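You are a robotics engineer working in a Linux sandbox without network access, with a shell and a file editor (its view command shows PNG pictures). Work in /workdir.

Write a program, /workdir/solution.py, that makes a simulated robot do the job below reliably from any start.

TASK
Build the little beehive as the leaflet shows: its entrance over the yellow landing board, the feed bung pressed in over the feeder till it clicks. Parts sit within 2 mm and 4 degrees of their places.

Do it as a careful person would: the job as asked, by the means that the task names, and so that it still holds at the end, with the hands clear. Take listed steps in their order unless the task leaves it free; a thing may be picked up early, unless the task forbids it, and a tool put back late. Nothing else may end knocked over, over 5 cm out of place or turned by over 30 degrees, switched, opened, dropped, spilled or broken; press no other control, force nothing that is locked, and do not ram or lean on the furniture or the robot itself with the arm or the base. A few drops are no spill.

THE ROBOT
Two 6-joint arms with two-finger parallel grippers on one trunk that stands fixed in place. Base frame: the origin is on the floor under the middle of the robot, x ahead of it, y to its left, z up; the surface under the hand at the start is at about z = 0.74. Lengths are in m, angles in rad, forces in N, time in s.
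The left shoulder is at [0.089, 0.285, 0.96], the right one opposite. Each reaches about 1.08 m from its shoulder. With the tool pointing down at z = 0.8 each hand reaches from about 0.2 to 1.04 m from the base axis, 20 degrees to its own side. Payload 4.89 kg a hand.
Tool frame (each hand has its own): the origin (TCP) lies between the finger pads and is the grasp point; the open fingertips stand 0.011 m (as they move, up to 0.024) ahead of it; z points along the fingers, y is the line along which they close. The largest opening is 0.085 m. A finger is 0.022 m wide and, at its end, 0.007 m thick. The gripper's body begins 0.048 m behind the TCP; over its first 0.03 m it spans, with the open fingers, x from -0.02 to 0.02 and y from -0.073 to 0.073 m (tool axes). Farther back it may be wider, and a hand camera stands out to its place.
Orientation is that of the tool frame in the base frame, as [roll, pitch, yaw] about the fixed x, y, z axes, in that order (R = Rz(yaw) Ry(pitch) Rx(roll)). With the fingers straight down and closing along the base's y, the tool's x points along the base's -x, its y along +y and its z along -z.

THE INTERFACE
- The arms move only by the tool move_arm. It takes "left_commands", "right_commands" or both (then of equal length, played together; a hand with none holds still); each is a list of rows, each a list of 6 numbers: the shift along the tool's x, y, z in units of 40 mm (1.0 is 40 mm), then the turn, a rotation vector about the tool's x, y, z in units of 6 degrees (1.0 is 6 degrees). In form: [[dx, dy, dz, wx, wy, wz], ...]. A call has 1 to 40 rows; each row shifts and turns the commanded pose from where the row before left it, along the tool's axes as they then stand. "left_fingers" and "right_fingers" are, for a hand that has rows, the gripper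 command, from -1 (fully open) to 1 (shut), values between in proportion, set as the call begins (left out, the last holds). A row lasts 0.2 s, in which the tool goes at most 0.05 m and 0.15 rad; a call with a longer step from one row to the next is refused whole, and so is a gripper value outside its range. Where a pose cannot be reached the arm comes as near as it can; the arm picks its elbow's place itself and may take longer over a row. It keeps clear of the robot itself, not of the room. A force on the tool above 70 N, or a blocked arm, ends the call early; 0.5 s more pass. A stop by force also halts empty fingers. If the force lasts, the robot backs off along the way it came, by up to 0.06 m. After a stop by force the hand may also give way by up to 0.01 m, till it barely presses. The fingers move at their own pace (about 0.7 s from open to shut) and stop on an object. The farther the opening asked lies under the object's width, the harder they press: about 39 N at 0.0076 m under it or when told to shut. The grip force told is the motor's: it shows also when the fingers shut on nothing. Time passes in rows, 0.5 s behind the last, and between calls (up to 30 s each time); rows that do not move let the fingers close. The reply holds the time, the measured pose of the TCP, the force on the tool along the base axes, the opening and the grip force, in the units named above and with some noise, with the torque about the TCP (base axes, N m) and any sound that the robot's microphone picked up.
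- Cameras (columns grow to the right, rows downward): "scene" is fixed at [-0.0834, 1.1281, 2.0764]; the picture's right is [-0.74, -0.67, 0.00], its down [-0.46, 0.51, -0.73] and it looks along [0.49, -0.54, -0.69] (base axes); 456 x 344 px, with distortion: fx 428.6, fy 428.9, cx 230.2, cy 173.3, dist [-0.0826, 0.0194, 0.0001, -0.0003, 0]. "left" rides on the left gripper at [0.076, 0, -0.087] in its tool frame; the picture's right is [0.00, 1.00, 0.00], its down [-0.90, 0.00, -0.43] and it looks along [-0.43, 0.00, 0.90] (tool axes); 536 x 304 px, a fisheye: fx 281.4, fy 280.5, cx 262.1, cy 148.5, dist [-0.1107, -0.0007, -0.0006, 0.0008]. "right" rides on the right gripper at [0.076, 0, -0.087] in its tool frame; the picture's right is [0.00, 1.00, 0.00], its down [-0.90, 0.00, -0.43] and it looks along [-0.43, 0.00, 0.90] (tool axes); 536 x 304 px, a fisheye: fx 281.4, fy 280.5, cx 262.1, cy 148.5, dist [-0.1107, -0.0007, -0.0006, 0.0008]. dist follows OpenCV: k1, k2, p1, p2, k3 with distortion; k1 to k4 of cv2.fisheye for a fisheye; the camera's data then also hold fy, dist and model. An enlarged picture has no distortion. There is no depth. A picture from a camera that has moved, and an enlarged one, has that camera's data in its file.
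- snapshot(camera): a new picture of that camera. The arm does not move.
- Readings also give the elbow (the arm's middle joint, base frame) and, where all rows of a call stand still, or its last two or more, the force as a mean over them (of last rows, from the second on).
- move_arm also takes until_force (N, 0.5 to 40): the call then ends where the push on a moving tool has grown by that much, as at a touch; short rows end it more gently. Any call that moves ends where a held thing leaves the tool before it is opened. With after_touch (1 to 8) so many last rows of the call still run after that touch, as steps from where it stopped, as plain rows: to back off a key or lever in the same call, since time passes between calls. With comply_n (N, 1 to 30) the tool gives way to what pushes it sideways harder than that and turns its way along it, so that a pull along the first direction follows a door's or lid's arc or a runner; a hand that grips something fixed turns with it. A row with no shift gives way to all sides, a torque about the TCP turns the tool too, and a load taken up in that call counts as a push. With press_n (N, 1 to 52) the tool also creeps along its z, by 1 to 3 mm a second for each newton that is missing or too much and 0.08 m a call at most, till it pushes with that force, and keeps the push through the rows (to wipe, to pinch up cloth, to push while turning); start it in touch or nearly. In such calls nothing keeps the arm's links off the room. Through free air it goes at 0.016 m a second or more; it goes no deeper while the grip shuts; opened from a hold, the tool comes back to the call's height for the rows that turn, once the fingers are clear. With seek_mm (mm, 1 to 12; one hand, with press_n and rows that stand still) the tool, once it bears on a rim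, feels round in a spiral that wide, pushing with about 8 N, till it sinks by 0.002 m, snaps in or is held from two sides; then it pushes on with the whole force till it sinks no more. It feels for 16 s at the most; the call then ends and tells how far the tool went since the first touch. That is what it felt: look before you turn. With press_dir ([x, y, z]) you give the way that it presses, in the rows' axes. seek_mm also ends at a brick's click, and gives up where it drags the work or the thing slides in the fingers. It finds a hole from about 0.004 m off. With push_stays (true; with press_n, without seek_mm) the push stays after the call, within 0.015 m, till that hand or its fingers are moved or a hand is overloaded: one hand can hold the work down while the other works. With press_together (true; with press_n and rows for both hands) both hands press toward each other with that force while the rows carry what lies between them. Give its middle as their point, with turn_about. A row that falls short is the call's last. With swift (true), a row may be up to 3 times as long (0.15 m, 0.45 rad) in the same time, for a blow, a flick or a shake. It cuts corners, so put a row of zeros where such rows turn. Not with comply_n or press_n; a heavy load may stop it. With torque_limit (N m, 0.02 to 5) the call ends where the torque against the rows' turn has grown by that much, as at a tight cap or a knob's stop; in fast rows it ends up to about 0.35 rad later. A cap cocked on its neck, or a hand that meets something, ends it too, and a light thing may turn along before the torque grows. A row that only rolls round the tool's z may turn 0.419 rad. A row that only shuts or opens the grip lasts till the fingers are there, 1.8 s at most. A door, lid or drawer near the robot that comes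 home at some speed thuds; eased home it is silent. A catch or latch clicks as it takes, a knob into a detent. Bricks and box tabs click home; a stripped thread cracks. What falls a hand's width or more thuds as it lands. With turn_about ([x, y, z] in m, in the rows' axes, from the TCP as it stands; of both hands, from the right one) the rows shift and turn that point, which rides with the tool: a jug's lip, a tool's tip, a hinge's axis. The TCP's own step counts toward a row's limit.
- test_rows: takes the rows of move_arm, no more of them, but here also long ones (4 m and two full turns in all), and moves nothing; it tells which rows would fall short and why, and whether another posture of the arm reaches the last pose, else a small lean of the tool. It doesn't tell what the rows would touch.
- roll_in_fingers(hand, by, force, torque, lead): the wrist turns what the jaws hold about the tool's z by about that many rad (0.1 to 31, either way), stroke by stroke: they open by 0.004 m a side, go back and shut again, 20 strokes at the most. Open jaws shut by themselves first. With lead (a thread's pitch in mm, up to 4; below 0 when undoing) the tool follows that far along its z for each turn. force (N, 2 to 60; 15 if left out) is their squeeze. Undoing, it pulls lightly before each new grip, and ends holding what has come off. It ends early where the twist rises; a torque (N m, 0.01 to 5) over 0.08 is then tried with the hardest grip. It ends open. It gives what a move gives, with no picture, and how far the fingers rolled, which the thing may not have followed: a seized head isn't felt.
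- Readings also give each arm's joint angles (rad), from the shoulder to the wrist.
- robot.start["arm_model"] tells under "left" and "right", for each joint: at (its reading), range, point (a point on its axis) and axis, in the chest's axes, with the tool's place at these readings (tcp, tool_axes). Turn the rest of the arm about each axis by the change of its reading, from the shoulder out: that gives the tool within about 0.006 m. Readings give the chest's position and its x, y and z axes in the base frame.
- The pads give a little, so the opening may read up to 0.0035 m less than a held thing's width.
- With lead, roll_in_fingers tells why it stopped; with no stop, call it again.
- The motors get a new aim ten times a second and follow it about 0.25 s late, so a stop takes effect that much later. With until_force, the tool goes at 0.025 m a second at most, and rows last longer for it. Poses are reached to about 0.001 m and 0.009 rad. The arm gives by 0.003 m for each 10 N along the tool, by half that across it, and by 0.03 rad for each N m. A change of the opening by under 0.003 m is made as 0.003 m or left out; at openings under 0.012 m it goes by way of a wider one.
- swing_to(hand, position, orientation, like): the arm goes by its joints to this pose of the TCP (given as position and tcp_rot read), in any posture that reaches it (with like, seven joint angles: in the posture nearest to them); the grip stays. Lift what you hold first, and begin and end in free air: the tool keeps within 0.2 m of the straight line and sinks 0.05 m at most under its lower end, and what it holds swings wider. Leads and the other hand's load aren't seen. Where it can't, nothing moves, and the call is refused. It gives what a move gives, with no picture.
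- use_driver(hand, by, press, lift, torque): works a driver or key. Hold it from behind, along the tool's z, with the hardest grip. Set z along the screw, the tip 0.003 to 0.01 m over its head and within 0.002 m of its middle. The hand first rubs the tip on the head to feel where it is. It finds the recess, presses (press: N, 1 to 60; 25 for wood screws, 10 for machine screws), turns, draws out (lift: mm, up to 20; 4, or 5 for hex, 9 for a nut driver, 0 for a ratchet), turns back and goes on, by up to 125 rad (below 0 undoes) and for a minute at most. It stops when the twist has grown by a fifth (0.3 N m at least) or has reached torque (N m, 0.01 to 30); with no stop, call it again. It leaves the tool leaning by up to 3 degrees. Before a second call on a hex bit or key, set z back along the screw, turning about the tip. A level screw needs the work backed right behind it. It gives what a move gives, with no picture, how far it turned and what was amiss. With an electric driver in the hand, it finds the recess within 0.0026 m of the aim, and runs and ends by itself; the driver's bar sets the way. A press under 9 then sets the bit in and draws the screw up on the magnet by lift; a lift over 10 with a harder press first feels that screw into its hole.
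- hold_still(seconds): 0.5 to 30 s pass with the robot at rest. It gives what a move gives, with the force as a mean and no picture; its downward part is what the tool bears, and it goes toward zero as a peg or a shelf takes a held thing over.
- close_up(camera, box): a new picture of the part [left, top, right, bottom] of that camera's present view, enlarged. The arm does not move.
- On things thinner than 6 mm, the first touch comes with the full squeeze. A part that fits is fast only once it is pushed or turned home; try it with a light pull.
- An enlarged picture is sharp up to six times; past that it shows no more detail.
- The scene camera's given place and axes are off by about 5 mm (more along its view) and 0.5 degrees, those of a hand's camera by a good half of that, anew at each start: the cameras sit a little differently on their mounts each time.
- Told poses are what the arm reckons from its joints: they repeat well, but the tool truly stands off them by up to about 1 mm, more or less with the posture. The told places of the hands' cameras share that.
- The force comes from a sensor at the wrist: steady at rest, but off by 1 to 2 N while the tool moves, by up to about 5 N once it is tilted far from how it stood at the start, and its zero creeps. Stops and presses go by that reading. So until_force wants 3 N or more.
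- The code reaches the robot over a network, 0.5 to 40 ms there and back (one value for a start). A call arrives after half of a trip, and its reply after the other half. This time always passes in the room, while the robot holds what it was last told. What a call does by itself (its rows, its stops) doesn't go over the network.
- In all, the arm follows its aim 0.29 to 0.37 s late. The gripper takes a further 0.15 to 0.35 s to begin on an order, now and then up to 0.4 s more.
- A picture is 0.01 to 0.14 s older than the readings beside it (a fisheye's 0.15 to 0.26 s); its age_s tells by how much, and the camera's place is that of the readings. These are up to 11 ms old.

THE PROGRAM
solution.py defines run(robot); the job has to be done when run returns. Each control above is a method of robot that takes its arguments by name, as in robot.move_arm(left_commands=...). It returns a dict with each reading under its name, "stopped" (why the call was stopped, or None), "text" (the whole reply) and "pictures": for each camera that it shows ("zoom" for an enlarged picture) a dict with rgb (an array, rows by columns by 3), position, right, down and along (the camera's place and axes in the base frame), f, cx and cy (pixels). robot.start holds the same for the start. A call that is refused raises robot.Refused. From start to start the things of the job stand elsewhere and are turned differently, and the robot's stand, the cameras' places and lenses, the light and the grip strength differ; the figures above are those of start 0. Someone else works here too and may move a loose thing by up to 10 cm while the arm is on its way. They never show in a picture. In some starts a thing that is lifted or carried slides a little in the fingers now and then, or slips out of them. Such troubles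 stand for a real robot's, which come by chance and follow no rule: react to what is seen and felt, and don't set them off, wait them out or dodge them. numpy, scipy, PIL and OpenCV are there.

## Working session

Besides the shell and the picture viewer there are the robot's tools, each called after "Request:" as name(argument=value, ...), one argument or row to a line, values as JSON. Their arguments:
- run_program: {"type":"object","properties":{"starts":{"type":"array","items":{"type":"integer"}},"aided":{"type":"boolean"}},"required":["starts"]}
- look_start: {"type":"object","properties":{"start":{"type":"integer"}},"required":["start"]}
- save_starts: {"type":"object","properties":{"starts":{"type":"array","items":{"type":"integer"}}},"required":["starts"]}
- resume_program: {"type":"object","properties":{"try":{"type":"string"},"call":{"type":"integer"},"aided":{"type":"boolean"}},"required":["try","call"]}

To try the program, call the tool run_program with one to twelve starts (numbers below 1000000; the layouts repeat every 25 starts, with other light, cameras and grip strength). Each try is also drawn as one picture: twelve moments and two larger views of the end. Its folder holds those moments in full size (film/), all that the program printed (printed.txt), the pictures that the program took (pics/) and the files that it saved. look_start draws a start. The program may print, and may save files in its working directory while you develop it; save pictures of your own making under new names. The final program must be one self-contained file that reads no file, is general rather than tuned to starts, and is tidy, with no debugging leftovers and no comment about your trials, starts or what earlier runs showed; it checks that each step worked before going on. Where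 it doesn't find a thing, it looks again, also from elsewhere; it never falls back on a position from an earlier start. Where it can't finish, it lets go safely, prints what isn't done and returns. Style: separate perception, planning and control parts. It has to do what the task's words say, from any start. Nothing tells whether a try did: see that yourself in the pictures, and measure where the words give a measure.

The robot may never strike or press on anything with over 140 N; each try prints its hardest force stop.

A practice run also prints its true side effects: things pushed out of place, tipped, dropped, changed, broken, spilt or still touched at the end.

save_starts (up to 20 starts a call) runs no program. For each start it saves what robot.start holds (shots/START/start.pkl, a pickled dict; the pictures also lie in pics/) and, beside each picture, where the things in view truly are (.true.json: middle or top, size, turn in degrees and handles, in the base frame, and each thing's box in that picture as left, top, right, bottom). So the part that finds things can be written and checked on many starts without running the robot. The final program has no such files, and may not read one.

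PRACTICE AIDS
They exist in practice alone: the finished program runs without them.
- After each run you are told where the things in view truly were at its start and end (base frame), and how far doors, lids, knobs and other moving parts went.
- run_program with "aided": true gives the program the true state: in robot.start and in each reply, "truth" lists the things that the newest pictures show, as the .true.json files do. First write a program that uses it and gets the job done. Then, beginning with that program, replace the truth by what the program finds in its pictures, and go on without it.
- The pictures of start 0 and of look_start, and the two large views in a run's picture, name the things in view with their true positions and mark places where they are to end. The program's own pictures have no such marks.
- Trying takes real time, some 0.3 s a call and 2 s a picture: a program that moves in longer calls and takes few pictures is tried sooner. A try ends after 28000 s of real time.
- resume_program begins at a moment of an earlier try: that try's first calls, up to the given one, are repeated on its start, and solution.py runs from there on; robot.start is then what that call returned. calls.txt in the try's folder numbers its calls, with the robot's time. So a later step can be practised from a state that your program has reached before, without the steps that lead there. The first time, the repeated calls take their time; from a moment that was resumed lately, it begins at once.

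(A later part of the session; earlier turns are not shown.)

```bash
cd /workdir; ls; ls src dev; cat build.sh; wc -l src/*.py
```

```text
build.sh
dev
pics
runs
shots
solution.py
src
src_014
src_017
src_018
src_020
src_022
src_023
src_024
src_025
src_026
src_030
start0
dev:
__pycache__
acc.py
base.py
c33.py
c34.py
c35.py
cal2.py
cal3.py
calib0.py
debug.py
dims.py
dims2.py
drops.py
drops2.py
e1.py
e10.py
e11.py
e12.py
e13.py
e14.py
e2.py
e3.py
e4.py
e5.py
e6.py
e9.py
ed.py
exp_head.py
ff.py
ff2.py
fing.py
fing2.py
fing3.py
hh.py
hh2.py
hh3.py
load.py
mkdrop.sh
mkdrop2.sh
mkres.py
mont.py
pl.py
pl2.py
q1.py
q2.py
q3.py
q4.py
r1.py
refit.py
resume_tail.py
rv.py
slides.py
st.py
st2.py
t1.py
t2.py
t3.py
t4.py
t5.py
t6.py
tb.py
tidy1.py
up.py
v.py
v1.py
v2.py
v3.py
w1.py
w2.py
x1.py
x2.py
x3.py
x4.py
z.py

src:
10_geometry.py
20_shape.py
21_parts.py
22_catalogue.py
30_vision.py
31_search.py
32_scene.py
33_hold.py
40_kinematics.py
41_planner.py
42_router.py
50_arms.py
51_skills.py
60_job.py
#!/bin/bash
cd /workdir
if [ "$1" = final ]; then cat src/*.py | grep -v '#DEBUG' > solution.py; else cat src/*.py dev/debug.py > solution.py; fi
python3 -c "import ast;ast.parse(open('/workdir/solution.py').read())"
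   135 src/10_geometry.py
   150 src/20_shape.py
    68 src/21_parts.py
   164 src/22_catalogue.py
   331 src/30_vision.py
   154 src/31_search.py
   378 src/32_scene.py
    85 src/33_hold.py
    75 src/40_kinematics.py
   329 src/41_planner.py
    71 src/42_router.py
   112 src/50_arms.py
   347 src/51_skills.py
   191 src/60_job.py
  2590 total
```

```bash
cd /workdir; ./build.sh; diff -r src src_030 | wc -l; cat src/60_job.py; cat src/51_skills.py
```

```text
157
# ======================================================================================
# Control: the job
# ======================================================================================

TRIES = 16
EASY_MOVE = 4.0


class Builder:
    """Works through the leaflet. After a mishap it makes the hands free, looks again and plans anew."""

    def __init__(self, robot):
        self.arms, self.scene = Arms(robot), Scene()
        self.planner = Planner(self.scene)
        self.skills = Skills(self.arms, self.scene, self.planner)
        self.placed = {}
        self.clicks_before = 0

    def build(self):
        """Does the whole job, or as much of it as can be done."""
        jobs = [("finding the parts", self.take_stock), ("placing the floor", self.place_floor)]
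        jobs += [(f"fitting the {step.kind.name}", functools.partial(self.do_step, step)) for step in STEPS]
        try:
            while jobs:
                self.persist(jobs[0][1])
                del jobs[0]
            print("The hive is built.")
        except Mishap as mishap:
            print(f"Giving up, as {mishap}. Not done:", ", ".join(name for name, _ in jobs))
        finally:
            self.withdraw()

    def persist(self, action):
        """Calls the action until it tells that it is done."""
        mishaps = []
        for _ in range(TRIES):
            self.skills.grips_used.clear()
            try:
                self.recover(doubtful=len(mishaps) > 1 and str(mishaps[-1]) == str(mishaps[-2]))
                if action():
                    return
            except Mishap as mishap:
                print("Trying again, as", mishap)
                dbg('MISHAP', mishap, self.arms.state['clock']) #DEBUG
                mishaps.append(mishap)
                self.planner.failures.update(self.skills.grips_used)
                if mishap.lost:
                    mishap.lost.lose()
        raise mishaps[-1] if mishaps else Mishap("too many moves were needed")

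    def recover(self, doubtful):
        """Frees the hands and looks for what is lost: close by first, then, or if the scene is in doubt, everywhere."""
        for hand in list(self.skills.holds):
            self.skills.put_back(hand)
        for thing in self.scene.missing:
            if thing.loose and thing.trail is not None:
                self.skills.look_for(thing)
        if self.scene.things and (doubtful or self.scene.missing):
            for hand in HANDS:
                self.skills.park(hand)
            self.scene.revise(self.skills.survey())
        for thing in self.scene.known:
            if thing.loose and thing.faint:
                self.skills.confirm(thing)
        if self.scene.missing:
            thing = self.scene.missing[0]
            raise Mishap(f"the {thing.kind.name} is not to be seen", thing)

    def withdraw(self):
        """Lets go of what is still held, as gently as can be, and takes the hands out of the way."""
        for hand in HANDS:
            with contextlib.suppress(Mishap):
                if hand in self.skills.holds:
                    self.skills.move(hand, shifted(self.arms.aim[hand], -0.4 * UP), step=0.005, until_force=6)
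                    self.skills.let_go(hand, self.skills.holds[hand].grip.opening)
            with contextlib.suppress(Mishap):
                self.skills.park(hand)

    def take_stock(self):
        if not self.scene.take_stock(self.skills.survey()):
            raise Mishap("the rack with the frames is not to be seen")
        dbg_scene(self) #DEBUG
        return True

    def shift(self, thing, move):
        """Makes the move. If there is none, slides the thing to where it can be taken."""
        if move:
            dbg(f'shift {thing.kind.name} {move.hand} to {move.goal[:2, 3].round(3)} tilt {tilt_of(move.goal) / DEG:.0f} cost {move.cost:.1f}') #DEBUG
            self.skills.take(thing, move)
            self.skills.lift(move.hand)
            self.skills.set_down(move.hand, move.goal)
            return
        sliding = self.planner.slide(thing)
        if sliding is None:
            raise Mishap(f"there is no way to move the {thing.kind.name}", thing)
        self.skills.slide(thing, *sliding)

    def pull_nearer(self, thing):
        """Drags a far thing into easy reach. Tells whether there was a way."""
        move = self.planner.drag(thing) if any(not grip.balanced for grip in thing.kind.grips) else None
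        if move:
            dbg(f'drag {thing.kind.name} {move.hand} to {move.goal[:2, 3].round(3)} cost {move.cost:.1f}') #DEBUG
            self.skills.take(thing, move)
            self.skills.drag(move.hand, move.goal)
        return bool(move)

    def place_floor(self):
        """Clears a site that both arms reach and stands the floor there. Each call makes one move."""
        floor, planner = self.scene.of(HIVE_FLOOR)[0], self.planner
        pickups = planner.pickups(floor)
        if (not pickups or pickups[0][0] > 0.75 * EASY_MOVE) and self.pull_nearer(floor):
            return False
        if planner.site is None:
            planner.site = planner.choose_site()
            if planner.site is None:
                raise Mishap("there is no room to build")
            dbg('site', planner.site[:2, 3].round(3), round(yaw_of(planner.site) / DEG)) #DEBUG
        blockers = planner.in_the_way()
        for thing in blockers:
            move = planner.set_aside(thing)
            if move:
                self.shift(thing, move)
                return False
        if blockers:
            planner.immovable, planner.site = planner.immovable + blockers, None
            return False
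        if distance(floor.pose, planner.site) > 5 * MM or turn_between(floor.pose, planner.site) > 5 * DEG:
            self.shift(floor, planner.transfer(floor, [planner.site]))
        floor.built = True
        return True

    def do_step(self, step):
        """Builds the step's part in, or makes one move that this needs. Tells whether the step is done."""
        if step not in self.placed or not self.placed[step][0].built:
            goals = step.goals(self.scene.of(step.host)[0].pose)
            thing = min((thing for thing in self.scene.of(step.kind) if thing.loose),
                        key=lambda thing: (distance(thing.pose, goals[0]) > 0.06, not self.planner.pickups(thing)))
            goal = min(goals, key=lambda goal: turn_between(goal, thing.pose))
            fell_into_seat = distance(thing.pose, goal) < 3 * MM and turn_between(thing.pose, goal) < 3 * DEG
            if fell_into_seat and thing.kind is WAX_FRAME:
                thing.pose, thing.built, self.placed[step] = goal, True, (thing, None)
                return True
            moves = self.prepare(thing, goals, step)
            if not moves:
                return False
            self.build_in(thing, step, *moves)
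        return not step.clicks or self.click_home(*self.placed[step])

    def prepare(self, thing, goals, step):
        """The moves that take the thing and that put it in. None if it had to be moved to a better place first."""
        move = self.planner.transfer(thing, goals, step)
        if (not move or move.cost > EASY_MOVE) and self.pull_nearer(thing):
            return None
        moves = (move, move) if move else self.planner.hand_over(thing, goals, step)
        if not moves:
            move = self.planner.set_aside(thing, lambda: self.planner.transfer(thing, goals, step))
            self.shift(thing, move or self.planner.set_aside(thing))
        return moves

    def build_in(self, thing, step, taking, putting):
        host, hand = self.scene.of(step.host)[0], putting.hand
        dbg(f'STEP {thing.kind.name} {hand} tilt {180 - tilt_of(putting.goal @ putting.grip.tool) / DEG:.0f} cost {putting.cost:.1f} t={self.arms.state["clock"]}') #DEBUG
        seat = inverse(host.pose) @ putting.goal
        thing.seat, hides_host = putting.goal, step.covers or putting.grip.cost > EASY_MOVE
        if hides_host and gap(thing.shape, thing.pose, host.shape, host.pose) > 5 * MM:
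            self.skills.look_over(hand, host, putting.goal @ putting.grip.tool, WIDEST)
        self.skills.take(thing, taking)
        self.skills.lift(taking.hand)
        if taking is not putting:
            self.skills.pass_over(taking, putting)
        self.clicks_before = self.arms.clicks
        goal = self.skills.fit_in(dataclasses.replace(putting, goal=host.pose @ seat), step, host)
        self.skills.let_go(hand, putting.grip.width + LET_GO)
        thing.pose, thing.built = goal, True
        self.placed[step] = thing, hand
        self.skills.inspect(hand, thing)

    def click_home(self, thing, hand):
        """Presses the thing until it has clicked and is down in its seat."""
        for force in (34, 40):
            proud = self.skills.press_home(hand, thing, force)
            if self.arms.clicks > self.clicks_before and abs(proud) < 4 * MM:
                return True
        if abs(proud) > 1.5 * MM:
            raise Mishap(f"the {thing.kind.name} doesn't click home", thing)
        return True


def run(robot):
    robot = dbg_start(robot) #DEBUG
    Builder(robot).build()
# ======================================================================================
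# Control: looking, taking and putting
# ======================================================================================

HOVER = 10 * MM
SLIP_LAG = 0.07  # about how far the hand goes on before a slip is felt
SEARCH_OFFSETS = MM * np.array([(0, 0), (0, 0), (1.3, 0), (-1.3, 0), (0, 1.3), (0, -1.3),
                                (1.6, 1.6), (-1.6, -1.6), (1.6, -1.6), (-1.6, 1.6)])


def survey_stations(number):
    """Poses of both hands from which they see the whole table, some of them turned, as calibrating needs.
    Each number gives somewhat different ones."""
    ahead, aside, lower = np.array([(0, 0, 0), (0.04, 0.05, 0.04), (-0.04, -0.04, 0.03)])[number % 3]
    spots = (0.65, 0, 0.44, -0.12), (0.65, 0, 0.14, -0.36), (0.85, 6, 0.14, -0.38), (0.85, 6, 0.44, -0.12)
    straight = [{hand: pose([x + ahead, y + aside, 1.08 - lower], rot_y(-tilt * DEG) @ TOOL_DOWN)
                 for hand, y in zip(HANDS, ys)} for x, tilt, *ys in spots]
    turned = [{hand: looking_at([0.76 + ahead, SIDE[hand] * 0.25 + aside, 0.8], 0.3, heading * DEG, 15 * DEG)
               for hand in HANDS} for heading in (85, -85)]
    return straight + turned


class Skills:
    """Single actions, each of which checks its own outcome and raises Mishap where that is wrong."""

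    def __init__(self, arms, scene, planner):
        self.arms, self.scene, self.planner = arms, scene, planner
        self.holds = {}
        self.grips_used = []
        self.surveys = itertools.count()

    # ---- moving about

    def move(self, hand, *targets, **options):
        """Moves on straight lines and keeps track of what the hand holds."""
        start, hold = self.arms.tool(hand), self.holds.get(hand)
        stopped = self.arms.move(hand, *targets, **options)
        if hold:
            hold.thing.pose = self.arms.tool(hand) @ hold.in_hand
            if self.arms.opening(hand) < hold.opening - min(0.6 * hold.opening, 4 * MM):
                del self.holds[hand]
                back = (start - self.arms.tool(hand))[:3, 3] * [1, 1, 0]
                hold.thing.pose = shifted(hold.thing.pose, back * SLIP_LAG / (np.linalg.norm(back) + SLIP_LAG))
                self.arms.move(hand, shifted(self.arms.aim[hand], 0.03 * UP), width=hold.grip.opening)
                raise Mishap(f"the {hold.thing.kind.name} slipped out of the fingers", hold.thing)
        return stopped

    def ease(self, hand, tool):
        """Goes a short way close to other things, and no farther than to a touch. Tells whether it got there."""
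        return not self.move(hand, tool, step=0.005, until_force=12)

    def travel(self, hand, tool, width=None):
        """Goes to the tool pose on a clear path."""
        hold = self.holds.get(hand)
        opening = max(self.arms.opening(hand), width or 0)
        router = Router(self.planner, hand, opening, hold and hold.thing, hold and hold.in_hand)
        for _ in range(3):
            way = router.route(self.arms.aim[hand], tool)
            if way or self.move(hand, router.way_out(self.arms.aim[hand]), step=0.005, until_force=6):
                break
        if way is None:
            raise Mishap(f"there is no clear path for the {hand} hand")
        stopped = self.move(hand, *way, step=0.025 if hold else 0.04, width=width)
        if stopped or distance(self.arms.tool(hand), tool) > 6 * MM:
            raise Mishap(f"the {hand} hand fell short ({stopped})")

    def park(self, hand):
        if distance(self.arms.aim[hand], PARKED[hand]) > 0.01:
            self.travel(hand, PARKED[hand])

    def steered(self, hand, tool):
        """The pose to command so that the tool, which stands a little off its command, gets to this one."""
        return tool @ inverse(self.arms.tool(hand)) @ self.arms.aim[hand]

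    # ---- looking

    def look(self, hand, points=None):
        return self.scene.veil([self.arms.picture(hand, points)])

    def survey(self):
        """Pictures of the whole table. Both hands have to be empty and high up."""
        views = []
        for station in survey_stations(next(self.surveys)):
            self.arms.move_both(station, WIDEST)
            views += [self.arms.picture(hand) for hand in HANDS]
        self.arms.move_both(PARKED)
        return views

    def look_over(self, hand, thing, tool, opening):
        """Measures a resting thing from the side and from behind the tool pose."""
        self.park(other_hand(hand))
        behind, views = self.planner.viewpoint(hand, thing, tool, opening), []
        for station in (self.planner.side_view(hand, thing, behind, opening), behind):
            if station is not None:
                self.travel(hand, station, opening)
                views = self.look(hand) + views
        if not self.scene.update(thing, views, not thing.built):
            raise Mishap(f"the {thing.kind.name} is not where it was", thing)

    def look_around(self, thing, place):
        """Close pictures of the place from several sides; none if no hand gets there."""
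        (hand, stations), views = self.planner.lookouts(thing, place), []
        for station in stations:
            self.park(other_hand(hand))
            self.travel(hand, station, WIDEST)
            views += self.look(hand)
        return views

    def look_for(self, thing):
        """Looks closely where a lost thing may have landed and, unless that settles it, at what looked most like it."""
        best, trail = (0.0, None), thing.trail
        for _ in range(2):
            views = self.look_around(thing, self.scene.fallen(thing.shape, trail))
            if not views:
                break
            quality, trail = self.scene.search_fallen(thing, views, trail)
            dbg_fit(f'fallen h{height_over_table(thing.shape, trail) / MM:.0f} tilt {tilt_of(trail) / DEG:.0f}', thing, trail, views, quality) #DEBUG
            best = max(best, (quality, trail), key=first)
            if quality > PLAIN_MATCH:
                break
        if best[0] > thing.least_new_match:
            thing.pose, thing.lost = best[1], False

    def confirm(self, thing):
        """Looks closely at a thing that showed only faintly."""
        thing.faint = False
        views = self.look_around(thing, thing.pose)
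        if views and not self.scene.update(thing, views, may_have_moved=True):
            raise Mishap(f"the {thing.kind.name} is not where it seemed to be", thing)

    def sight_held(self, hand, points=None):
        """Measures how the held thing sits in the fingers now. Tells whether it was seen there."""
        views = self.look(hand, points)
        return self.holds[hand].measure(self.arms.tool(hand), views)

    def inspect(self, hand, thing):
        """Checks that a thing just built in still shows at its seat now that the fingers are off it."""
        views = self.look(hand)
        places = thing.pose, fit_resting(thing.kind, thing.shape, thing.pose, views, STANDING_NEAR)
        dbg_fit('inspect', thing, places[1], views, match(thing.shape, places[1], views), self.scene.of(HIVE_FLOOR)[0].pose) #DEBUG
        if not any(is_there(thing.shape, place, views, FAIR_MATCH) for place in places):
            raise Mishap(f"the {thing.kind.name} doesn't show at its seat", thing)

    # ---- taking and letting go

    def take(self, thing, move):
        """Looks at the thing from close by and takes it."""
        hand, grip, expected = move.hand, move.grip, thing.pose
        self.grips_used.append((thing, hand, grip))
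        self.look_over(hand, thing, thing.pose @ grip.tool, grip.opening)
        if distance(thing.pose, expected) > 15 * MM or turn_between(thing.pose, expected) > 12 * DEG:
            raise Mishap(f"the {thing.kind.name} has moved")
        if self.planner.access(hand, thing, thing.pose, grip, grip.opening, 0) == np.inf:
            raise Mishap(f"the {thing.kind.name} needs another grip")
        self.grasp(hand, thing, grip)
        views = self.look(hand, apply(thing.pose, thing.shape.corners * 1.2))
        if not self.holds[hand].gauge(self.arms.tool(hand), views):
            self.let_go(hand, grip.opening)
            raise Mishap(f"the {thing.kind.name} doesn't sit in the fingers as it should", thing)

    def grasp(self, hand, thing, grip):
        tool = thing.pose @ grip.tool
        self.move(hand, backed(tool, 0.045))
        if self.move(hand, backed(tool, -5 * MM * grip.shallow), step=0.004, until_force=4 if grip.shallow else 6):
            short = (inverse(self.arms.tool(hand)) @ tool)[2, 3]
            self.move(hand, backed(self.arms.tool(hand), 0.5 * MM if short < 2.5 * MM else 0.06))
            if short >= 2.5 * MM:
                raise Mishap(f"the fingers met something on their way to the {thing.kind.name}")
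        opening = self.arms.set_fingers(hand, 0)
        if not max(grip.width - 4.5 * MM, 1.5 * MM) < opening < grip.width + 2.5 * MM:
            self.let_go(hand, grip.opening)
            raise Mishap(f"the fingers missed the {thing.kind.name}")
        slack = inverse(self.arms.tool(hand)) @ tool
        left_by_pads = pose(slack[:3, 3] * [1, 0, 1], rot_y(rot_vector(slack[:3, :3])[1]))
        self.holds[hand] = Hold(thing, grip, left_by_pads @ inverse(grip.tool), opening, thing.pose)
        thing.trail = None

    def let_go(self, hand, width):
        self.holds.pop(hand, None)
        self.arms.set_fingers(hand, max(width, 13 * MM))
        self.move(hand, backed(self.arms.aim[hand], 0.03), step=0.01)
        self.move(hand, backed(self.arms.aim[hand], 0.05))

    def lift(self, hand):
        hold = self.holds[hand]
        if self.move(hand, shifted(self.arms.aim[hand], LIFT_OFF * UP), step=0.004, until_force=15):
            self.lower(hand, hold.origin, 3)
            self.let_go(hand, hold.grip.opening)
            raise Mishap(f"the {hold.thing.kind.name} is stuck", hold.thing)

    def drag(self, hand, goal):
        hold = self.holds[hand]
        way = (goal - hold.thing.pose)[:3, 3] + 0.7 * MM * UP
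        self.move(hand, shifted(self.arms.aim[hand], way), step=0.005, until_force=15)
        self.let_go(hand, hold.grip.opening)
        hold.thing.pose[2, 3] = goal[2, 3]

    def pass_over(self, giving, taking):
        """Hands the held thing over to the other hand."""
        giver, taker, hold = giving.hand, taking.hand, self.holds[giving.hand]
        thing = hold.thing
        self.grips_used.append((thing, taker, taking.grip))
        self.travel(giver, self.tool_for(giver, giving.goal))
        self.sight_held(giver, apply(thing.pose, thing.shape.corners * 1.3))
        self.travel(taker, backed(thing.pose @ taking.grip.tool, 0.07), taking.grip.opening)
        views = self.look(taker, apply(thing.pose, thing.shape.corners * 1.3))
        views[0].hidden.append((hand_shape(hold.opening), self.arms.tool(giver)))
        place = fit_pose(thing.shape, thing.pose, views, IN_OTHER_HAND, axes=self.arms.tool(taker)[:3, :3])
        dbg_fit('taker', thing, place, views, match(thing.shape, place, views)) #DEBUG
        if match(thing.shape, place, views) > POOR_MATCH:
            thing.pose = place
        self.grasp(taker, thing, taking.grip)
        self.let_go(giver, giving.grip.opening + 8 * MM)
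        self.park(giver)

    # ---- putting

    def tool_for(self, hand, place):
        return place @ inverse(self.holds[hand].in_hand)

    def lower(self, hand, goal, force, beyond=5 * MM, step=3 * MM):
        """Lowers the held thing straight down until it bears with that force, or is `beyond` the goal.
        Returns how far over the goal it is then, and whether it bears."""
        thing = self.holds[hand].thing

        def over():
            return (apply(thing.pose, thing.shape.centre) - apply(goal, thing.shape.centre))[2]

        lowest = shifted(self.arms.aim[hand], -(over() + beyond) * UP)
        bears = self.move(hand, lowest, step=step, until_force=force + 10 * thing.kind.mass)
        return over(), bool(bears)

    def sink(self, hand, goal, depth, beyond, seated):
        """Lowers the held thing into an opening `depth` deep, most gently past the rim.
        Returns how far over the goal it stops."""
        if depth > 12 * MM:
            over, bears = self.lower(hand, goal, 3, 3 * MM - depth, MM)
            if bears:
                return over
        over, bears = self.lower(hand, goal, 5, beyond)
        if bears and seated < over < depth - 4 * MM:
            over, _ = self.lower(hand, goal, 11, beyond)
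        return over

    def set_down(self, hand, goal):
        """Stands the held thing on the table and lets go."""
        hold = self.holds[hand]
        self.travel(hand, self.tool_for(hand, shifted(goal, LIFT_OFF * UP)))
        self.sight_held(hand)
        if self.ease(hand, self.steered(hand, self.tool_for(hand, shifted(goal, 0.8 * LIFT_OFF * UP)))):
            self.lower(hand, goal, 3, 8 * MM)
        self.let_go(hand, hold.grip.opening)
        hold.thing.pose = goal

    def put_back(self, hand):
        """Makes the hand free: what it holds goes back to the rack or onto the table."""
        hold = self.holds[hand]
        self.park(other_hand(hand))
        if hold.thing.kind in (WAX_FRAME, DIVISION_BOARD) and self.put_in_rack(hand):
            return
        move = self.planner.way_down(hand, hold.thing, hold.grip, hold.origin)
        if move is None:
            raise Mishap(f"there is no place to put the {hold.thing.kind.name} down")
        self.set_down(hand, move.goal)

    def put_in_rack(self, hand):
        """Stands the held thing where it stood in the rack. Tells whether it went in."""
        hold, rack = self.holds[hand], self.scene.of(FRAME_RACK)[0]
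        if not stands_in(rack, hold.thing.shape, hold.origin):
            return False
        self.travel(hand, self.tool_for(hand, shifted(hold.origin, 0.03 * UP)))
        for aside in (0, 2, -2, 4, -4):
            self.sight_held(hand)
            goal = shifted(hold.origin, aside * MM * rack.pose[:3, 0])
            self.line_up(hand, goal, np.array([24, 19]) * MM)
            if self.lower(hand, goal, 5)[0] < 9 * MM:
                self.let_go(hand, hold.grip.opening)
                hold.thing.pose = goal
                return True
            self.move(hand, shifted(self.arms.aim[hand], 12 * MM * UP), step=0.005)
        return False

    def line_up(self, hand, place, heights):
        """Brings the held thing over the place, through these heights, so that its foot is exactly over it."""
        is_free = self.ease(hand, self.steered(hand, self.tool_for(hand, shifted(place, heights[0] * UP))))
        for height in heights[1:]:
            off = (shifted(place, height * UP) - self.holds[hand].thing.pose)[:3, 3]
            is_free = is_free and self.ease(hand, shifted(self.arms.aim[hand], off))

    def sight_over_seat(self, hand, step, host, goal):
        """Measures the held thing and its host in one picture, so that the camera's errors cancel."""
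        thing = self.holds[hand].thing
        around = [apply(place, thing.shape.corners * 1.2) for place in (thing.pose, goal)]
        views = self.look(hand, np.vstack(around + [apply(host.pose, host.shape.corners * 0.5)]))
        if not self.holds[hand].measure(self.arms.tool(hand), views):
            raise Mishap(f"the {thing.kind.name} doesn't sit in the fingers as it should")
        shows = views[0].sees(apply(host.pose, host.shape.edges[0]), skip=host.shape).mean() > 0.04
        if shows and not step.covers and not self.scene.update(host, views):
            raise Mishap(f"the {host.kind.name} is not where it was", host)

    def fit_in(self, move, step, host):
        """Brings the held thing over its seat in the host and lowers it in. Returns the seat's pose."""
        hand, depth = move.hand, step.depth * MM
        seat = inverse(host.pose) @ move.goal
        hover = (depth + HOVER) * UP + host.pose[:3, :3] @ np.multiply(step.stand_off, MM)
        doubt = 4 * MM if self.holds[hand].gauged else 10 * MM
        seated = depth / 2 if step.clicks else 1.5 * MM if move.drop else np.clip(depth / 10, 2 * MM, doubt)
        self.travel(hand, self.tool_for(hand, shifted(move.goal, hover + 8 * MM * UP)))
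        for offset in SEARCH_OFFSETS:
            self.ease(hand, self.tool_for(hand, shifted(host.pose @ seat, hover)))
            self.sight_over_seat(hand, step, host, host.pose @ seat)
            goal = host.pose @ seat
            self.line_up(hand, shifted(goal, host.pose[:3, :2] @ offset), depth + np.array([7, 4.5, 2.5]) * MM)
            over = self.sink(hand, shifted(goal, move.drop * UP), depth - move.drop, 0 if move.drop else 9 * MM, seated)
            dbg(f'  lowered: over {over / MM:.1f} of {step.depth}, off {((inverse(goal) @ self.holds[hand].thing.pose)[:2, 3] / MM).round(1)} F {self.arms.force(hand)}') #DEBUG
            if -8 * MM < over < seated:
                return goal
            self.move(hand, shifted(self.arms.aim[hand], (depth - over - move.drop + 5 * MM) * UP), step=0.005)
            if over < 0:
                raise Mishap(f"the {step.kind.name} meets nothing at its seat", host)
        raise Mishap(f"the {step.kind.name} doesn't go in", host)

    def press(self, hand, tool, force):
        """Comes down on the tool pose with shut fingers, until they press with that force."""
        self.park(other_hand(hand))
        self.travel(hand, shifted(tool, 0.03 * UP), 0)
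        self.move(hand, shifted(tool, -0.022 * UP), step=0.002, until_force=force)

    def press_home(self, hand, thing, force):
        """Presses on the middle of the thing. Returns how far it stands proud of its seat then."""
        tool = self.planner.press_pose(hand, thing)
        if tool is None:
            raise Mishap(f"the {thing.kind.name} is out of reach")
        self.press(hand, tool, force)
        proud = (self.arms.tool(hand) - tool)[2, 3]
        dbg(f'  pressed to {proud / MM:.1f}', self.arms.clicks) #DEBUG
        self.move(hand, shifted(tool, 0.04 * UP))
        return proud

    def slide(self, thing, hand, tool, way):
        """Slides a thing that lies flat over the table, with the fingertips pressed on it. It lags a little."""
        dbg(f'slide {thing.kind.name} {hand} by {(way / MM).round()}') #DEBUG
        self.press(hand, tool, 4)
        self.move(hand, self.arms.aim[hand], press_n=5)
        self.move(hand, shifted(self.arms.aim[hand], way), step=0.004, press_n=5)
        self.move(hand, shifted(tool, way + 0.04 * UP))
        thing.pose = shifted(thing.pose, 0.85 * way)
```

Request:
run_program(
  starts=[97,98,99,100,101,102,103,104,105,106],
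  aided=true,
)

```text
start 97: the program ran to its end; ended at 2264 s after 1009 calls; force stops 0; side effects: hive plug on the floor; picture: runs/032_start97/film.png
truly, at the start (base frame, m): hive floor middle [0.966, -0.007, 0.75], turned 94.0 degrees; mesh screen middle [0.807, -0.132, 0.749], turned -87.0 degrees; hive body middle [0.942, 0.307, 0.795], turned 133.0 degrees; entrance slide middle [0.676, 0.387, 0.745], turned -60.0 degrees; division board middle [0.728, 0.159, 0.796], turned -91.0 degrees; wax frame middle [0.731, 0.297, 0.788], turned -91.0 degrees; wax frame middle [0.73, 0.251, 0.788], turned -91.0 degrees; wax frame middle [0.729, 0.205, 0.788], turned -91.0 degrees; fondant feeder middle [0.729, 0.062, 0.788], turned 27.0 degrees; crown board middle [0.773, -0.303, 0.755], turned -89.0 degrees; cell plug middle [0.659, -0.419, 0.757], turned 123.0 degrees; hive roof middle [0.96, -0.291, 0.764], turned -89.0 degrees; feed bung middle [0.868, -0.529, 0.753], turned 32.0 degrees; frame rack middle [0.73, 0.247, 0.751], turned -91.0 degrees
truly, at the end (base frame, m): hive floor middle [0.759, -0.018, 0.75], turned 0.0 degrees; hive body middle [0.759, -0.004, 0.809], turned 0.0 degrees; entrance slide middle [0.708, -0.078, 0.791], turned 0.0 degrees; crown board middle [0.758, 0.001, 0.875], turned 0.0 degrees; cell plug middle [0.074, 1.028, 0.011], turned -137.0 degrees; hive roof middle [0.96, -0.291, 0.764], turned -89.0 degrees; feed bung middle [0.818, 0.001, 0.875], turned -28.0 degrees; frame rack middle [0.73, 0.247, 0.751], turned -91.0 degrees
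Trying again, as the feeder slipped out of the fingers
Trying again, as the fingers missed the cell plug
Trying again, as the cell plug is not where it was
Trying again, as the cell plug slipped out of the fingers
Trying again, as the cell plug is not to be seen
Trying again, as the cell plug is not to be seen
Trying again, as the cell plug is not where it was
Trying again, as the cell plug is not to be seen
Trying again, as the cell plug is not where it seemed to be
Trying again, as the cell plug is not where it seemed to be
Trying again, as the cell plug is not to be seen
Trying again, as the cell plug is not to be seen
Trying again, as the cell plug is not where it seemed to be
Trying again, as the cell plug is not to be seen
Trying again, as there is no way to move the cell plug
Trying again, as there is no way to move the cell plug
Trying again, as the cell plug is not where it seemed to be
Giving up, as the cell plug is not where it seemed to be. Not done: fitting the cell plug, fitting the roof

start 98: the program ran to its end; ended at 1020 s after 587 calls; force stops 0; side effects: none; picture: runs/032_start98/film.png
truly, at the start (base frame, m): hive floor middle [0.993, 0.166, 0.75], turned 142.0 degrees; mesh screen middle [0.744, 0.031, 0.749], turned -59.0 degrees; hive body middle [0.95, 0.422, 0.795], turned -23.0 degrees; entrance slide middle [0.713, 0.583, 0.745], turned -50.0 degrees; division board middle [0.735, 0.282, 0.796], turned -90.0 degrees; wax frame middle [0.735, 0.42, 0.788], turned -90.0 degrees; wax frame middle [0.735, 0.374, 0.788], turned -90.0 degrees; wax frame middle [0.735, 0.328, 0.788], turned -90.0 degrees; fondant feeder middle [0.745, 0.16, 0.788], turned 177.0 degrees; crown board middle [0.729, -0.153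, 0.755], turned -84.0 degrees; cell plug middle [0.824, -0.391, 0.757], turned 85.0 degrees; hive roof middle [0.945, -0.165, 0.764], turned -83.0 degrees; feed bung middle [0.827, -0.336, 0.753], turned -8.0 degrees; bung block middle [0.745, -0.325, 0.752], turned -90.0 degrees; frame rack middle [0.735, 0.37, 0.751], turned -90.0 degrees
truly, at the end (base frame, m): hive floor middle [0.756, 0.08, 0.75], turned 90.0 degrees; mesh screen middle [0.737, 0.054, 0.763], turned -90.0 degrees; hive body middle [0.742, 0.08, 0.809], turned 90.0 degrees; division board middle [0.737, 0.117, 0.808], turned -90.0 degrees; wax frame middle [0.737, 0.019, 0.817], turned -90.0 degrees; wax frame middle [0.736, 0.055, 0.817], turned -90.0 degrees; wax frame middle [0.737, 0.091, 0.817], turned -90.0 degrees; fondant feeder middle [0.736, 0.146, 0.808], turned 89.0 degrees; crown board middle [0.736, 0.081, 0.875], turned 90.0 degrees; cell plug middle [0.735, 0.037, 0.87], turned 84.0 degrees; hive roof middle [0.735, 0.081, 0.892], turned -90.0 degrees; feed bung middle [0.736, 0.141, 0.875], turned 83.0 degrees; frame rack middle [0.735, 0.37, 0.751], turned -90.0 degrees; bung block middle [0.745, -0.325, 0.752], turned -90.0 degrees
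Trying again, as the entrance slide needs another grip
Trying again, as the entrance slide doesn't go in
Trying again, as the entrance slide has moved
The hive is built.

start 99: the program ran to its end; ended at 850 s after 471 calls; force stops 0; side effects: none; picture: runs/032_start99/film.png
truly, at the start (base frame, m): hive floor middle [0.927, -0.019, 0.75], turned -64.0 degrees; mesh screen middle [0.699, -0.116, 0.749], turned 95.0 degrees; hive body middle [0.948, 0.296, 0.795], turned 65.0 degrees; entrance slide middle [0.727, 0.429, 0.745], turned -172.0 degrees; division board middle [0.748, 0.172, 0.796], turned -83.0 degrees; wax frame middle [0.732, 0.309, 0.788], turned -83.0 degrees; wax frame middle [0.737, 0.263, 0.788], turned -83.0 degrees; wax frame middle [0.743, 0.218, 0.788], turned -83.0 degrees; fondant feeder middle [0.709, 0.032, 0.788], turned -32.0 degrees; crown board middle [0.748, -0.286, 0.755], turned -88.0 degrees; cell plug middle [0.827, -0.549, 0.757], turned -137.0 degrees; hive roof middle [0.941, -0.281, 0.764], turned -88.0 degrees; feed bung middle [0.77, -0.12, 0.753], turned -16.0 degrees; bung block middle [0.745, -0.425, 0.752], turned -90.0 degrees; frame rack middle [0.738, 0.259, 0.751], turned -83.0 degrees
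truly, at the end (base frame, m): hive floor middle [0.76, -0.001, 0.75], turned -90.0 degrees; mesh screen middle [0.78, 0.024, 0.763], turned 90.0 degrees; hive body middle [0.774, -0.001, 0.809], turned -90.0 degrees; entrance slide middle [0.7, 0.049, 0.791], turned -90.0 degrees; division board middle [0.78, -0.038, 0.808], turned -90.0 degrees; wax frame middle [0.78, 0.06, 0.817], turned -90.0 degrees; wax frame middle [0.78, 0.025, 0.817], turned -90.0 degrees; wax frame middle [0.78, -0.011, 0.817], turned -90.0 degrees; fondant feeder middle [0.779, -0.067, 0.808], turned -90.0 degrees; crown board middle [0.78, -0.002, 0.875], turned -90.0 degrees; cell plug middle [0.779, 0.042, 0.87], turned -136.0 degrees; hive roof middle [0.78, -0.001, 0.892], turned -90.0 degrees; feed bung middle [0.78, -0.062, 0.875], turned -16.0 degrees; bung block middle [0.745, -0.425, 0.752], turned -90.0 degrees; frame rack middle [0.738, 0.259, 0.751], turned -83.0 degrees
The hive is built.

start 100: the program ran to its end; ended at 779 s after 426 calls; force stops 0; side effects: none; picture: runs/032_start100/film.png
truly, at the start (base frame, m): hive floor middle [0.947, 0.124, 0.75], turned -86.0 degrees; mesh screen middle [0.851, -0.079, 0.749], turned -163.0 degrees; hive body middle [0.916, 0.444, 0.795], turned 144.0 degrees; entrance slide middle [0.696, 0.568, 0.745], turned 27.0 degrees; division board middle [0.685, 0.244, 0.796], turned -94.0 degrees; wax frame middle [0.694, 0.381, 0.788], turned -94.0 degrees; wax frame middle [0.691, 0.335, 0.788], turned -94.0 degrees; wax frame middle [0.688, 0.29, 0.788], turned -94.0 degrees; fondant feeder middle [0.682, 0.034, 0.788], turned 93.0 degrees; crown board middle [0.693, -0.131, 0.755], turned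 -89.0 degrees; cell plug middle [0.611, -0.269, 0.757], turned -145.0 degrees; hive roof middle [0.883, -0.262, 0.764], turned -79.0 degrees; feed bung middle [0.722, -0.414, 0.753], turned -74.0 degrees; frame rack middle [0.691, 0.331, 0.751], turned -94.0 degrees; bung block middle [0.695, -0.325, 0.752], turned -90.0 degrees
truly, at the end (base frame, m): hive floor middle [0.702, 0.081, 0.75], turned -90.0 degrees; hive body middle [0.715, 0.081, 0.809], turned -90.0 degrees; entrance slide middle [0.641, 0.131, 0.791], turned -90.0 degrees; wax frame middle [0.721, 0.107, 0.817], turned -90.0 degrees; crown board middle [0.721, 0.081, 0.875], turned -90.0 degrees; cell plug middle [0.721, 0.125, 0.87], turned -144.0 degrees; hive roof middle [0.721, 0.081, 0.892], turned -90.0 degrees; feed bung middle [0.721, 0.021, 0.875], turned -75.0 degrees; frame rack middle [0.691, 0.331, 0.751], turned -94.0 degrees; bung block middle [0.695, -0.325, 0.752], turned -90.0 degrees
The hive is built.

start 101: the program ran to its end; ended at 810 s after 445 calls; force stops 0; side effects: none; picture: runs/032_start101/film.png
truly, at the start (base frame, m): hive floor middle [0.883, 0.086, 0.75], turned 180.0 degrees; mesh screen middle [0.709, -0.02, 0.749], turned 8.0 degrees; hive body middle [0.954, 0.357, 0.795], turned -34.0 degrees; entrance slide middle [0.747, 0.551, 0.745], turned 7.0 degrees; division board middle [0.739, 0.229, 0.796], turned -86.0 degrees; wax frame middle [0.731, 0.367, 0.788], turned -86.0 degrees; wax frame middle [0.734, 0.321, 0.788], turned -86.0 degrees; wax frame middle [0.736, 0.275, 0.788], turned -86.0 degrees; fondant feeder middle [0.723, 0.084, 0.788], turned -12.0 degrees; crown board middle [0.72, -0.193, 0.755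], turned -90.0 degrees; cell plug middle [0.691, -0.333, 0.757], turned 173.0 degrees; hive roof middle [0.923, -0.208, 0.764], turned -95.0 degrees; feed bung middle [0.684, -0.425, 0.753], turned 81.0 degrees; frame rack middle [0.734, 0.317, 0.751], turned -86.0 degrees; bung block middle [0.745, -0.375, 0.752], turned -90.0 degrees
truly, at the end (base frame, m): hive floor middle [0.761, 0.021, 0.75], turned 0.0 degrees; mesh screen middle [0.734, 0.039, 0.763], turned 0.0 degrees; hive body middle [0.761, 0.035, 0.809], turned 0.0 degrees; entrance slide middle [0.711, -0.039, 0.791], turned 0.0 degrees; division board middle [0.797, 0.04, 0.808], turned 0.0 degrees; wax frame middle [0.699, 0.041, 0.817], turned 0.0 degrees; wax frame middle [0.734, 0.04, 0.817], turned 0.0 degrees; wax frame middle [0.77, 0.04, 0.817], turned 0.0 degrees; fondant feeder middle [0.826, 0.039, 0.808], turned 1.0 degrees; crown board middle [0.761, 0.04, 0.875], turned 0.0 degrees; cell plug middle [0.717, 0.041, 0.87], turned 173.0 degrees; hive roof middle [0.762, 0.04, 0.892], turned 180.0 degrees; feed bung middle [0.821, 0.04, 0.875], turned 80.0 degrees; frame rack middle [0.734, 0.317, 0.751], turned -86.0 degrees; bung block middle [0.745, -0.375, 0.752], turned -90.0 degrees
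The hive is built.

start 102: the program ran to its end; ended at 1055 s after 587 calls; force stops 0; side effects: none; picture: runs/032_start102/film.png
truly, at the start (base frame, m): hive floor middle [0.88, -0.005, 0.75], turned 1.0 degrees; mesh screen middle [0.675, -0.102, 0.749], turned 88.0 degrees; hive body middle [0.898, 0.328, 0.795], turned 99.0 degrees; entrance slide middle [0.766, 0.421, 0.745], turned -175.0 degrees; division board middle [0.734, 0.147, 0.796], turned -88.0 degrees; wax frame middle [0.728, 0.285, 0.788], turned -88.0 degrees; wax frame middle [0.73, 0.239, 0.788], turned -88.0 degrees; wax frame middle [0.732, 0.193, 0.788], turned -88.0 degrees; fondant feeder middle [0.706, 0.05, 0.788], turned 8.0 degrees; crown board middle [0.734, -0.271, 0.755], turned -84.0 degrees; cell plug middle [0.883, -0.43, 0.757], turned -167.0 degrees; hive roof middle [0.923, -0.244, 0.764], turned -93.0 degrees; feed bung middle [0.71, -0.535, 0.753], turned -93.0 degrees; frame rack middle [0.73, 0.235, 0.751], turned -88.0 degrees
truly, at the end (base frame, m): hive floor middle [0.758, -0.017, 0.75], turned 0.0 degrees; hive body middle [0.758, -0.003, 0.809], turned 0.0 degrees; entrance slide middle [0.708, -0.077, 0.791], turned 0.0 degrees; wax frame middle [0.732, 0.002, 0.817], turned -1.0 degrees; crown board middle [0.758, 0.003, 0.875], turned 0.0 degrees; cell plug middle [0.714, 0.004, 0.87], turned -34.0 degrees; hive roof middle [0.757, 0.003, 0.892], turned 180.0 degrees; feed bung middle [0.818, 0.003, 0.875], turned -90.0 degrees; frame rack middle [0.73, 0.234, 0.751], turned -87.0 degrees; bung block middle [0.75, -0.463, 0.752], turned -55.0 degrees
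Trying again, as the floor slipped out of the fingers
Trying again, as the cell plug slipped out of the fingers
Trying again, as the cell plug has moved
The hive is built.

start 103: the program ran to its end; ended at 939 s after 499 calls; force stops 0; side effects: none; picture: runs/032_start103/film.png
truly, at the start (base frame, m): hive floor middle [0.879, 0.017, 0.75], turned 86.0 degrees; mesh screen middle [0.7, -0.066, 0.749], turned 5.0 degrees; hive body middle [1.026, 0.308, 0.795], turned 175.0 degrees; entrance slide middle [0.769, 0.112, 0.745], turned 163.0 degrees; division board middle [0.719, 0.201, 0.796], turned -97.0 degrees; wax frame middle [0.737, 0.338, 0.788], turned -97.0 degrees; wax frame middle [0.731, 0.293, 0.788], turned -97.0 degrees; wax frame middle [0.725, 0.247, 0.788], turned -97.0 degrees; fondant feeder middle [0.66, 0.089, 0.788], turned -8.0 degrees; crown board middle [0.715, -0.286, 0.755], turned -91.0 degrees; cell plug middle [0.695, -0.499, 0.757], turned 74.0 degrees; hive roof middle [0.878, -0.249, 0.764], turned -92.0 degrees; feed bung middle [0.769, -0.504, 0.753], turned 114.0 degrees; frame rack middle [0.731, 0.289, 0.751], turned -97.0 degrees; bung block middle [0.695, -0.425, 0.752], turned -90.0 degrees
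truly, at the end (base frame, m): hive floor middle [0.719, -0.059, 0.75], turned 0.0 degrees; mesh screen middle [0.692, -0.039, 0.763], turned 0.0 degrees; hive body middle [0.719, -0.045, 0.809], turned 0.0 degrees; entrance slide middle [0.668, -0.119, 0.791], turned 0.0 degrees; division board middle [0.755, -0.04, 0.808], turned 180.0 degrees; wax frame middle [0.658, -0.039, 0.817], turned 180.0 degrees; wax frame middle [0.693, -0.04, 0.817], turned 180.0 degrees; wax frame middle [0.729, -0.04, 0.817], turned -180.0 degrees; fondant feeder middle [0.785, -0.039, 0.808], turned 179.0 degrees; crown board middle [0.719, -0.04, 0.875], turned 0.0 degrees; cell plug middle [0.675, -0.04, 0.87], turned 74.0 degrees; hive roof middle [0.719, -0.04, 0.892], turned 179.0 degrees; feed bung middle [0.779, -0.04, 0.875], turned 112.0 degrees; bung block middle [0.695, -0.425, 0.752], turned -90.0 degrees; frame rack middle [0.731, 0.289, 0.751], turned -97.0 degrees
Trying again, as the fingers met something on their way to the entrance slide
Trying again, as the fingers met something on their way to the entrance slide
Trying again, as the fingers missed the feed bung
Trying again, as the feed bung has moved
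The hive is built.

start 104: the program ran to its end; ended at 887 s after 496 calls; force stops 0; side effects: none; picture: runs/032_start104/film.png
truly, at the start (base frame, m): hive floor middle [0.888, 0.104, 0.75], turned 109.0 degrees; mesh screen middle [0.657, 0.024, 0.749], turned -169.0 degrees; hive body middle [0.874, 0.337, 0.795], turned 5.0 degrees; entrance slide middle [0.702, 0.533, 0.755], turned 142.0 degrees; division board middle [0.695, 0.325, 0.796], turned -89.0 degrees; wax frame middle [0.693, 0.463, 0.788], turned -89.0 degrees; wax frame middle [0.694, 0.417, 0.788], turned -89.0 degrees; wax frame middle [0.694, 0.371, 0.788], turned -89.0 degrees; fondant feeder middle [0.688, 0.125, 0.788], turned -65.0 degrees; crown board middle [0.703, -0.15, 0.755], turned -88.0 degrees; cell plug middle [0.593, -0.178, 0.757], turned 129.0 degrees; hive roof middle [0.877, -0.147, 0.764], turned -92.0 degrees; feed bung middle [0.808, -0.315, 0.753], turned -146.0 degrees; frame rack middle [0.694, 0.413, 0.751], turned -89.0 degrees; bung block middle [0.695, -0.325, 0.752], turned -90.0 degrees
truly, at the end (base frame, m): hive floor middle [0.699, 0.102, 0.75], turned 90.0 degrees; hive body middle [0.685, 0.103, 0.809], turned 90.0 degrees; wax frame middle [0.68, 0.041, 0.817], turned -90.0 degrees; fondant feeder middle [0.681, 0.169, 0.808], turned -90.0 degrees; crown board middle [0.68, 0.103, 0.875], turned 90.0 degrees; cell plug middle [0.68, 0.058, 0.87], turned 129.0 degrees; hive roof middle [0.679, 0.102, 0.892], turned -90.0 degrees; feed bung middle [0.68, 0.163, 0.875], turned -146.0 degrees; bung block middle [0.695, -0.325, 0.752], turned -90.0 degrees; frame rack middle [0.694, 0.413, 0.751], turned -89.0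 degrees
Trying again, as the feeder slipped out of the fingers
Trying again, as the roof slipped out of the fingers
The hive is built.

start 105: the program ran to its end; ended at 787 s after 433 calls; force stops 0; side effects: none; picture: runs/032_start105/film.png
truly, at the start (base frame, m): hive floor middle [0.858, -0.071, 0.75], turned 117.0 degrees; mesh screen middle [0.67, -0.135, 0.749], turned -95.0 degrees; hive body middle [0.914, 0.177, 0.795], turned -160.0 degrees; entrance slide middle [0.975, 0.337, 0.745], turned -137.0 degrees; division board middle [0.722, 0.194, 0.796], turned -87.0 degrees; wax frame middle [0.714, 0.331, 0.788], turned -87.0 degrees; wax frame middle [0.717, 0.285, 0.788], turned -87.0 degrees; wax frame middle [0.719, 0.239, 0.788], turned -87.0 degrees; fondant feeder middle [0.666, 0.098, 0.788], turned 52.0 degrees; crown board middle [0.69, -0.315, 0.755], turned -90.0 degrees; cell plug middle [0.715, -0.579, 0.757], turned 120.0 degrees; hive roof middle [0.897, -0.351, 0.764], turned -67.0 degrees; feed bung middle [0.61, -0.447, 0.753], turned -160.0 degrees; bung block middle [0.695, -0.475, 0.752], turned -90.0 degrees; frame rack middle [0.717, 0.281, 0.751], turned -87.0 degrees
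truly, at the end (base frame, m): hive floor middle [0.698, 0.038, 0.75], turned 90.0 degrees; mesh screen middle [0.679, 0.012, 0.763], turned -90.0 degrees; hive body middle [0.685, 0.039, 0.809], turned 90.0 degrees; division board middle [0.68, 0.075, 0.808], turned -90.0 degrees; wax frame middle [0.679, -0.023, 0.817], turned -90.0 degrees; wax frame middle [0.679, 0.013, 0.817], turned -90.0 degrees; wax frame middle [0.68, 0.049, 0.817], turned -90.0 degrees; fondant feeder middle [0.68, 0.104, 0.808], turned 90.0 degrees; crown board middle [0.68, 0.039, 0.875], turned 89.0 degrees; cell plug middle [0.68, -0.005, 0.87], turned 117.0 degrees; hive roof middle [0.68, 0.038, 0.892], turned -91.0 degrees; feed bung middle [0.681, 0.099, 0.875], turned -160.0 degrees; bung block middle [0.695, -0.475, 0.752], turned -90.0 degrees; frame rack middle [0.717, 0.282, 0.751], turned -87.0 degrees
The hive is built.

start 106: the program ran to its end; ended at 887 s after 494 calls; force stops 0; side effects: none; picture: runs/032_start106/film.png
truly, at the start (base frame, m): hive floor middle [1.017, 0.03, 0.75], turned 7.0 degrees; mesh screen middle [0.748, -0.051, 0.749], turned -26.0 degrees; hive body middle [0.919, 0.257, 0.795], turned -106.0 degrees; entrance slide middle [0.773, 0.468, 0.745], turned 96.0 degrees; division board middle [0.735, 0.182, 0.796], turned -90.0 degrees; wax frame middle [0.735, 0.32, 0.788], turned -90.0 degrees; wax frame middle [0.735, 0.274, 0.788], turned -90.0 degrees; wax frame middle [0.735, 0.228, 0.788], turned -90.0 degrees; fondant feeder middle [0.73, 0.076, 0.788], turned 160.0 degrees; crown board middle [0.74, -0.241, 0.755], turned -98.0 degrees; cell plug middle [0.759, -0.49, 0.757], turned 112.0 degrees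; hive roof middle [0.951, -0.296, 0.764], turned 81.0 degrees; feed bung middle [0.927, -0.132, 0.753], turned -88.0 degrees; frame rack middle [0.735, 0.27, 0.751], turned -90.0 degrees; bung block middle [0.745, -0.425, 0.752], turned -90.0 degrees
truly, at the end (base frame, m): hive floor middle [0.782, -0.018, 0.75], turned 0.0 degrees; mesh screen middle [0.755, 0.0, 0.763], turned 0.0 degrees; hive body middle [0.782, -0.005, 0.809], turned 0.0 degrees; entrance slide middle [0.732, -0.079, 0.791], turned 0.0 degrees; division board middle [0.819, 0.002, 0.808], turned 0.0 degrees; wax frame middle [0.72, 0.002, 0.817], turned -180.0 degrees; wax frame middle [0.756, 0.0, 0.817], turned -180.0 degrees; wax frame middle [0.792, 0.001, 0.817], turned -180.0 degrees; fondant feeder middle [0.848, 0.0, 0.808], turned -180.0 degrees; crown board middle [0.782, 0.001, 0.875], turned 0.0 degrees; cell plug middle [0.738, 0.001, 0.87], turned 113.0 degrees; hive roof middle [0.783, 0.001, 0.892], turned 0.0 degrees; feed bung middle [0.842, 0.001, 0.875], turned -88.0 degrees; bung block middle [0.745, -0.425, 0.752], turned -90.0 degrees; frame rack middle [0.735, 0.27, 0.751], turned -90.0 degrees
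The hive is built.
```

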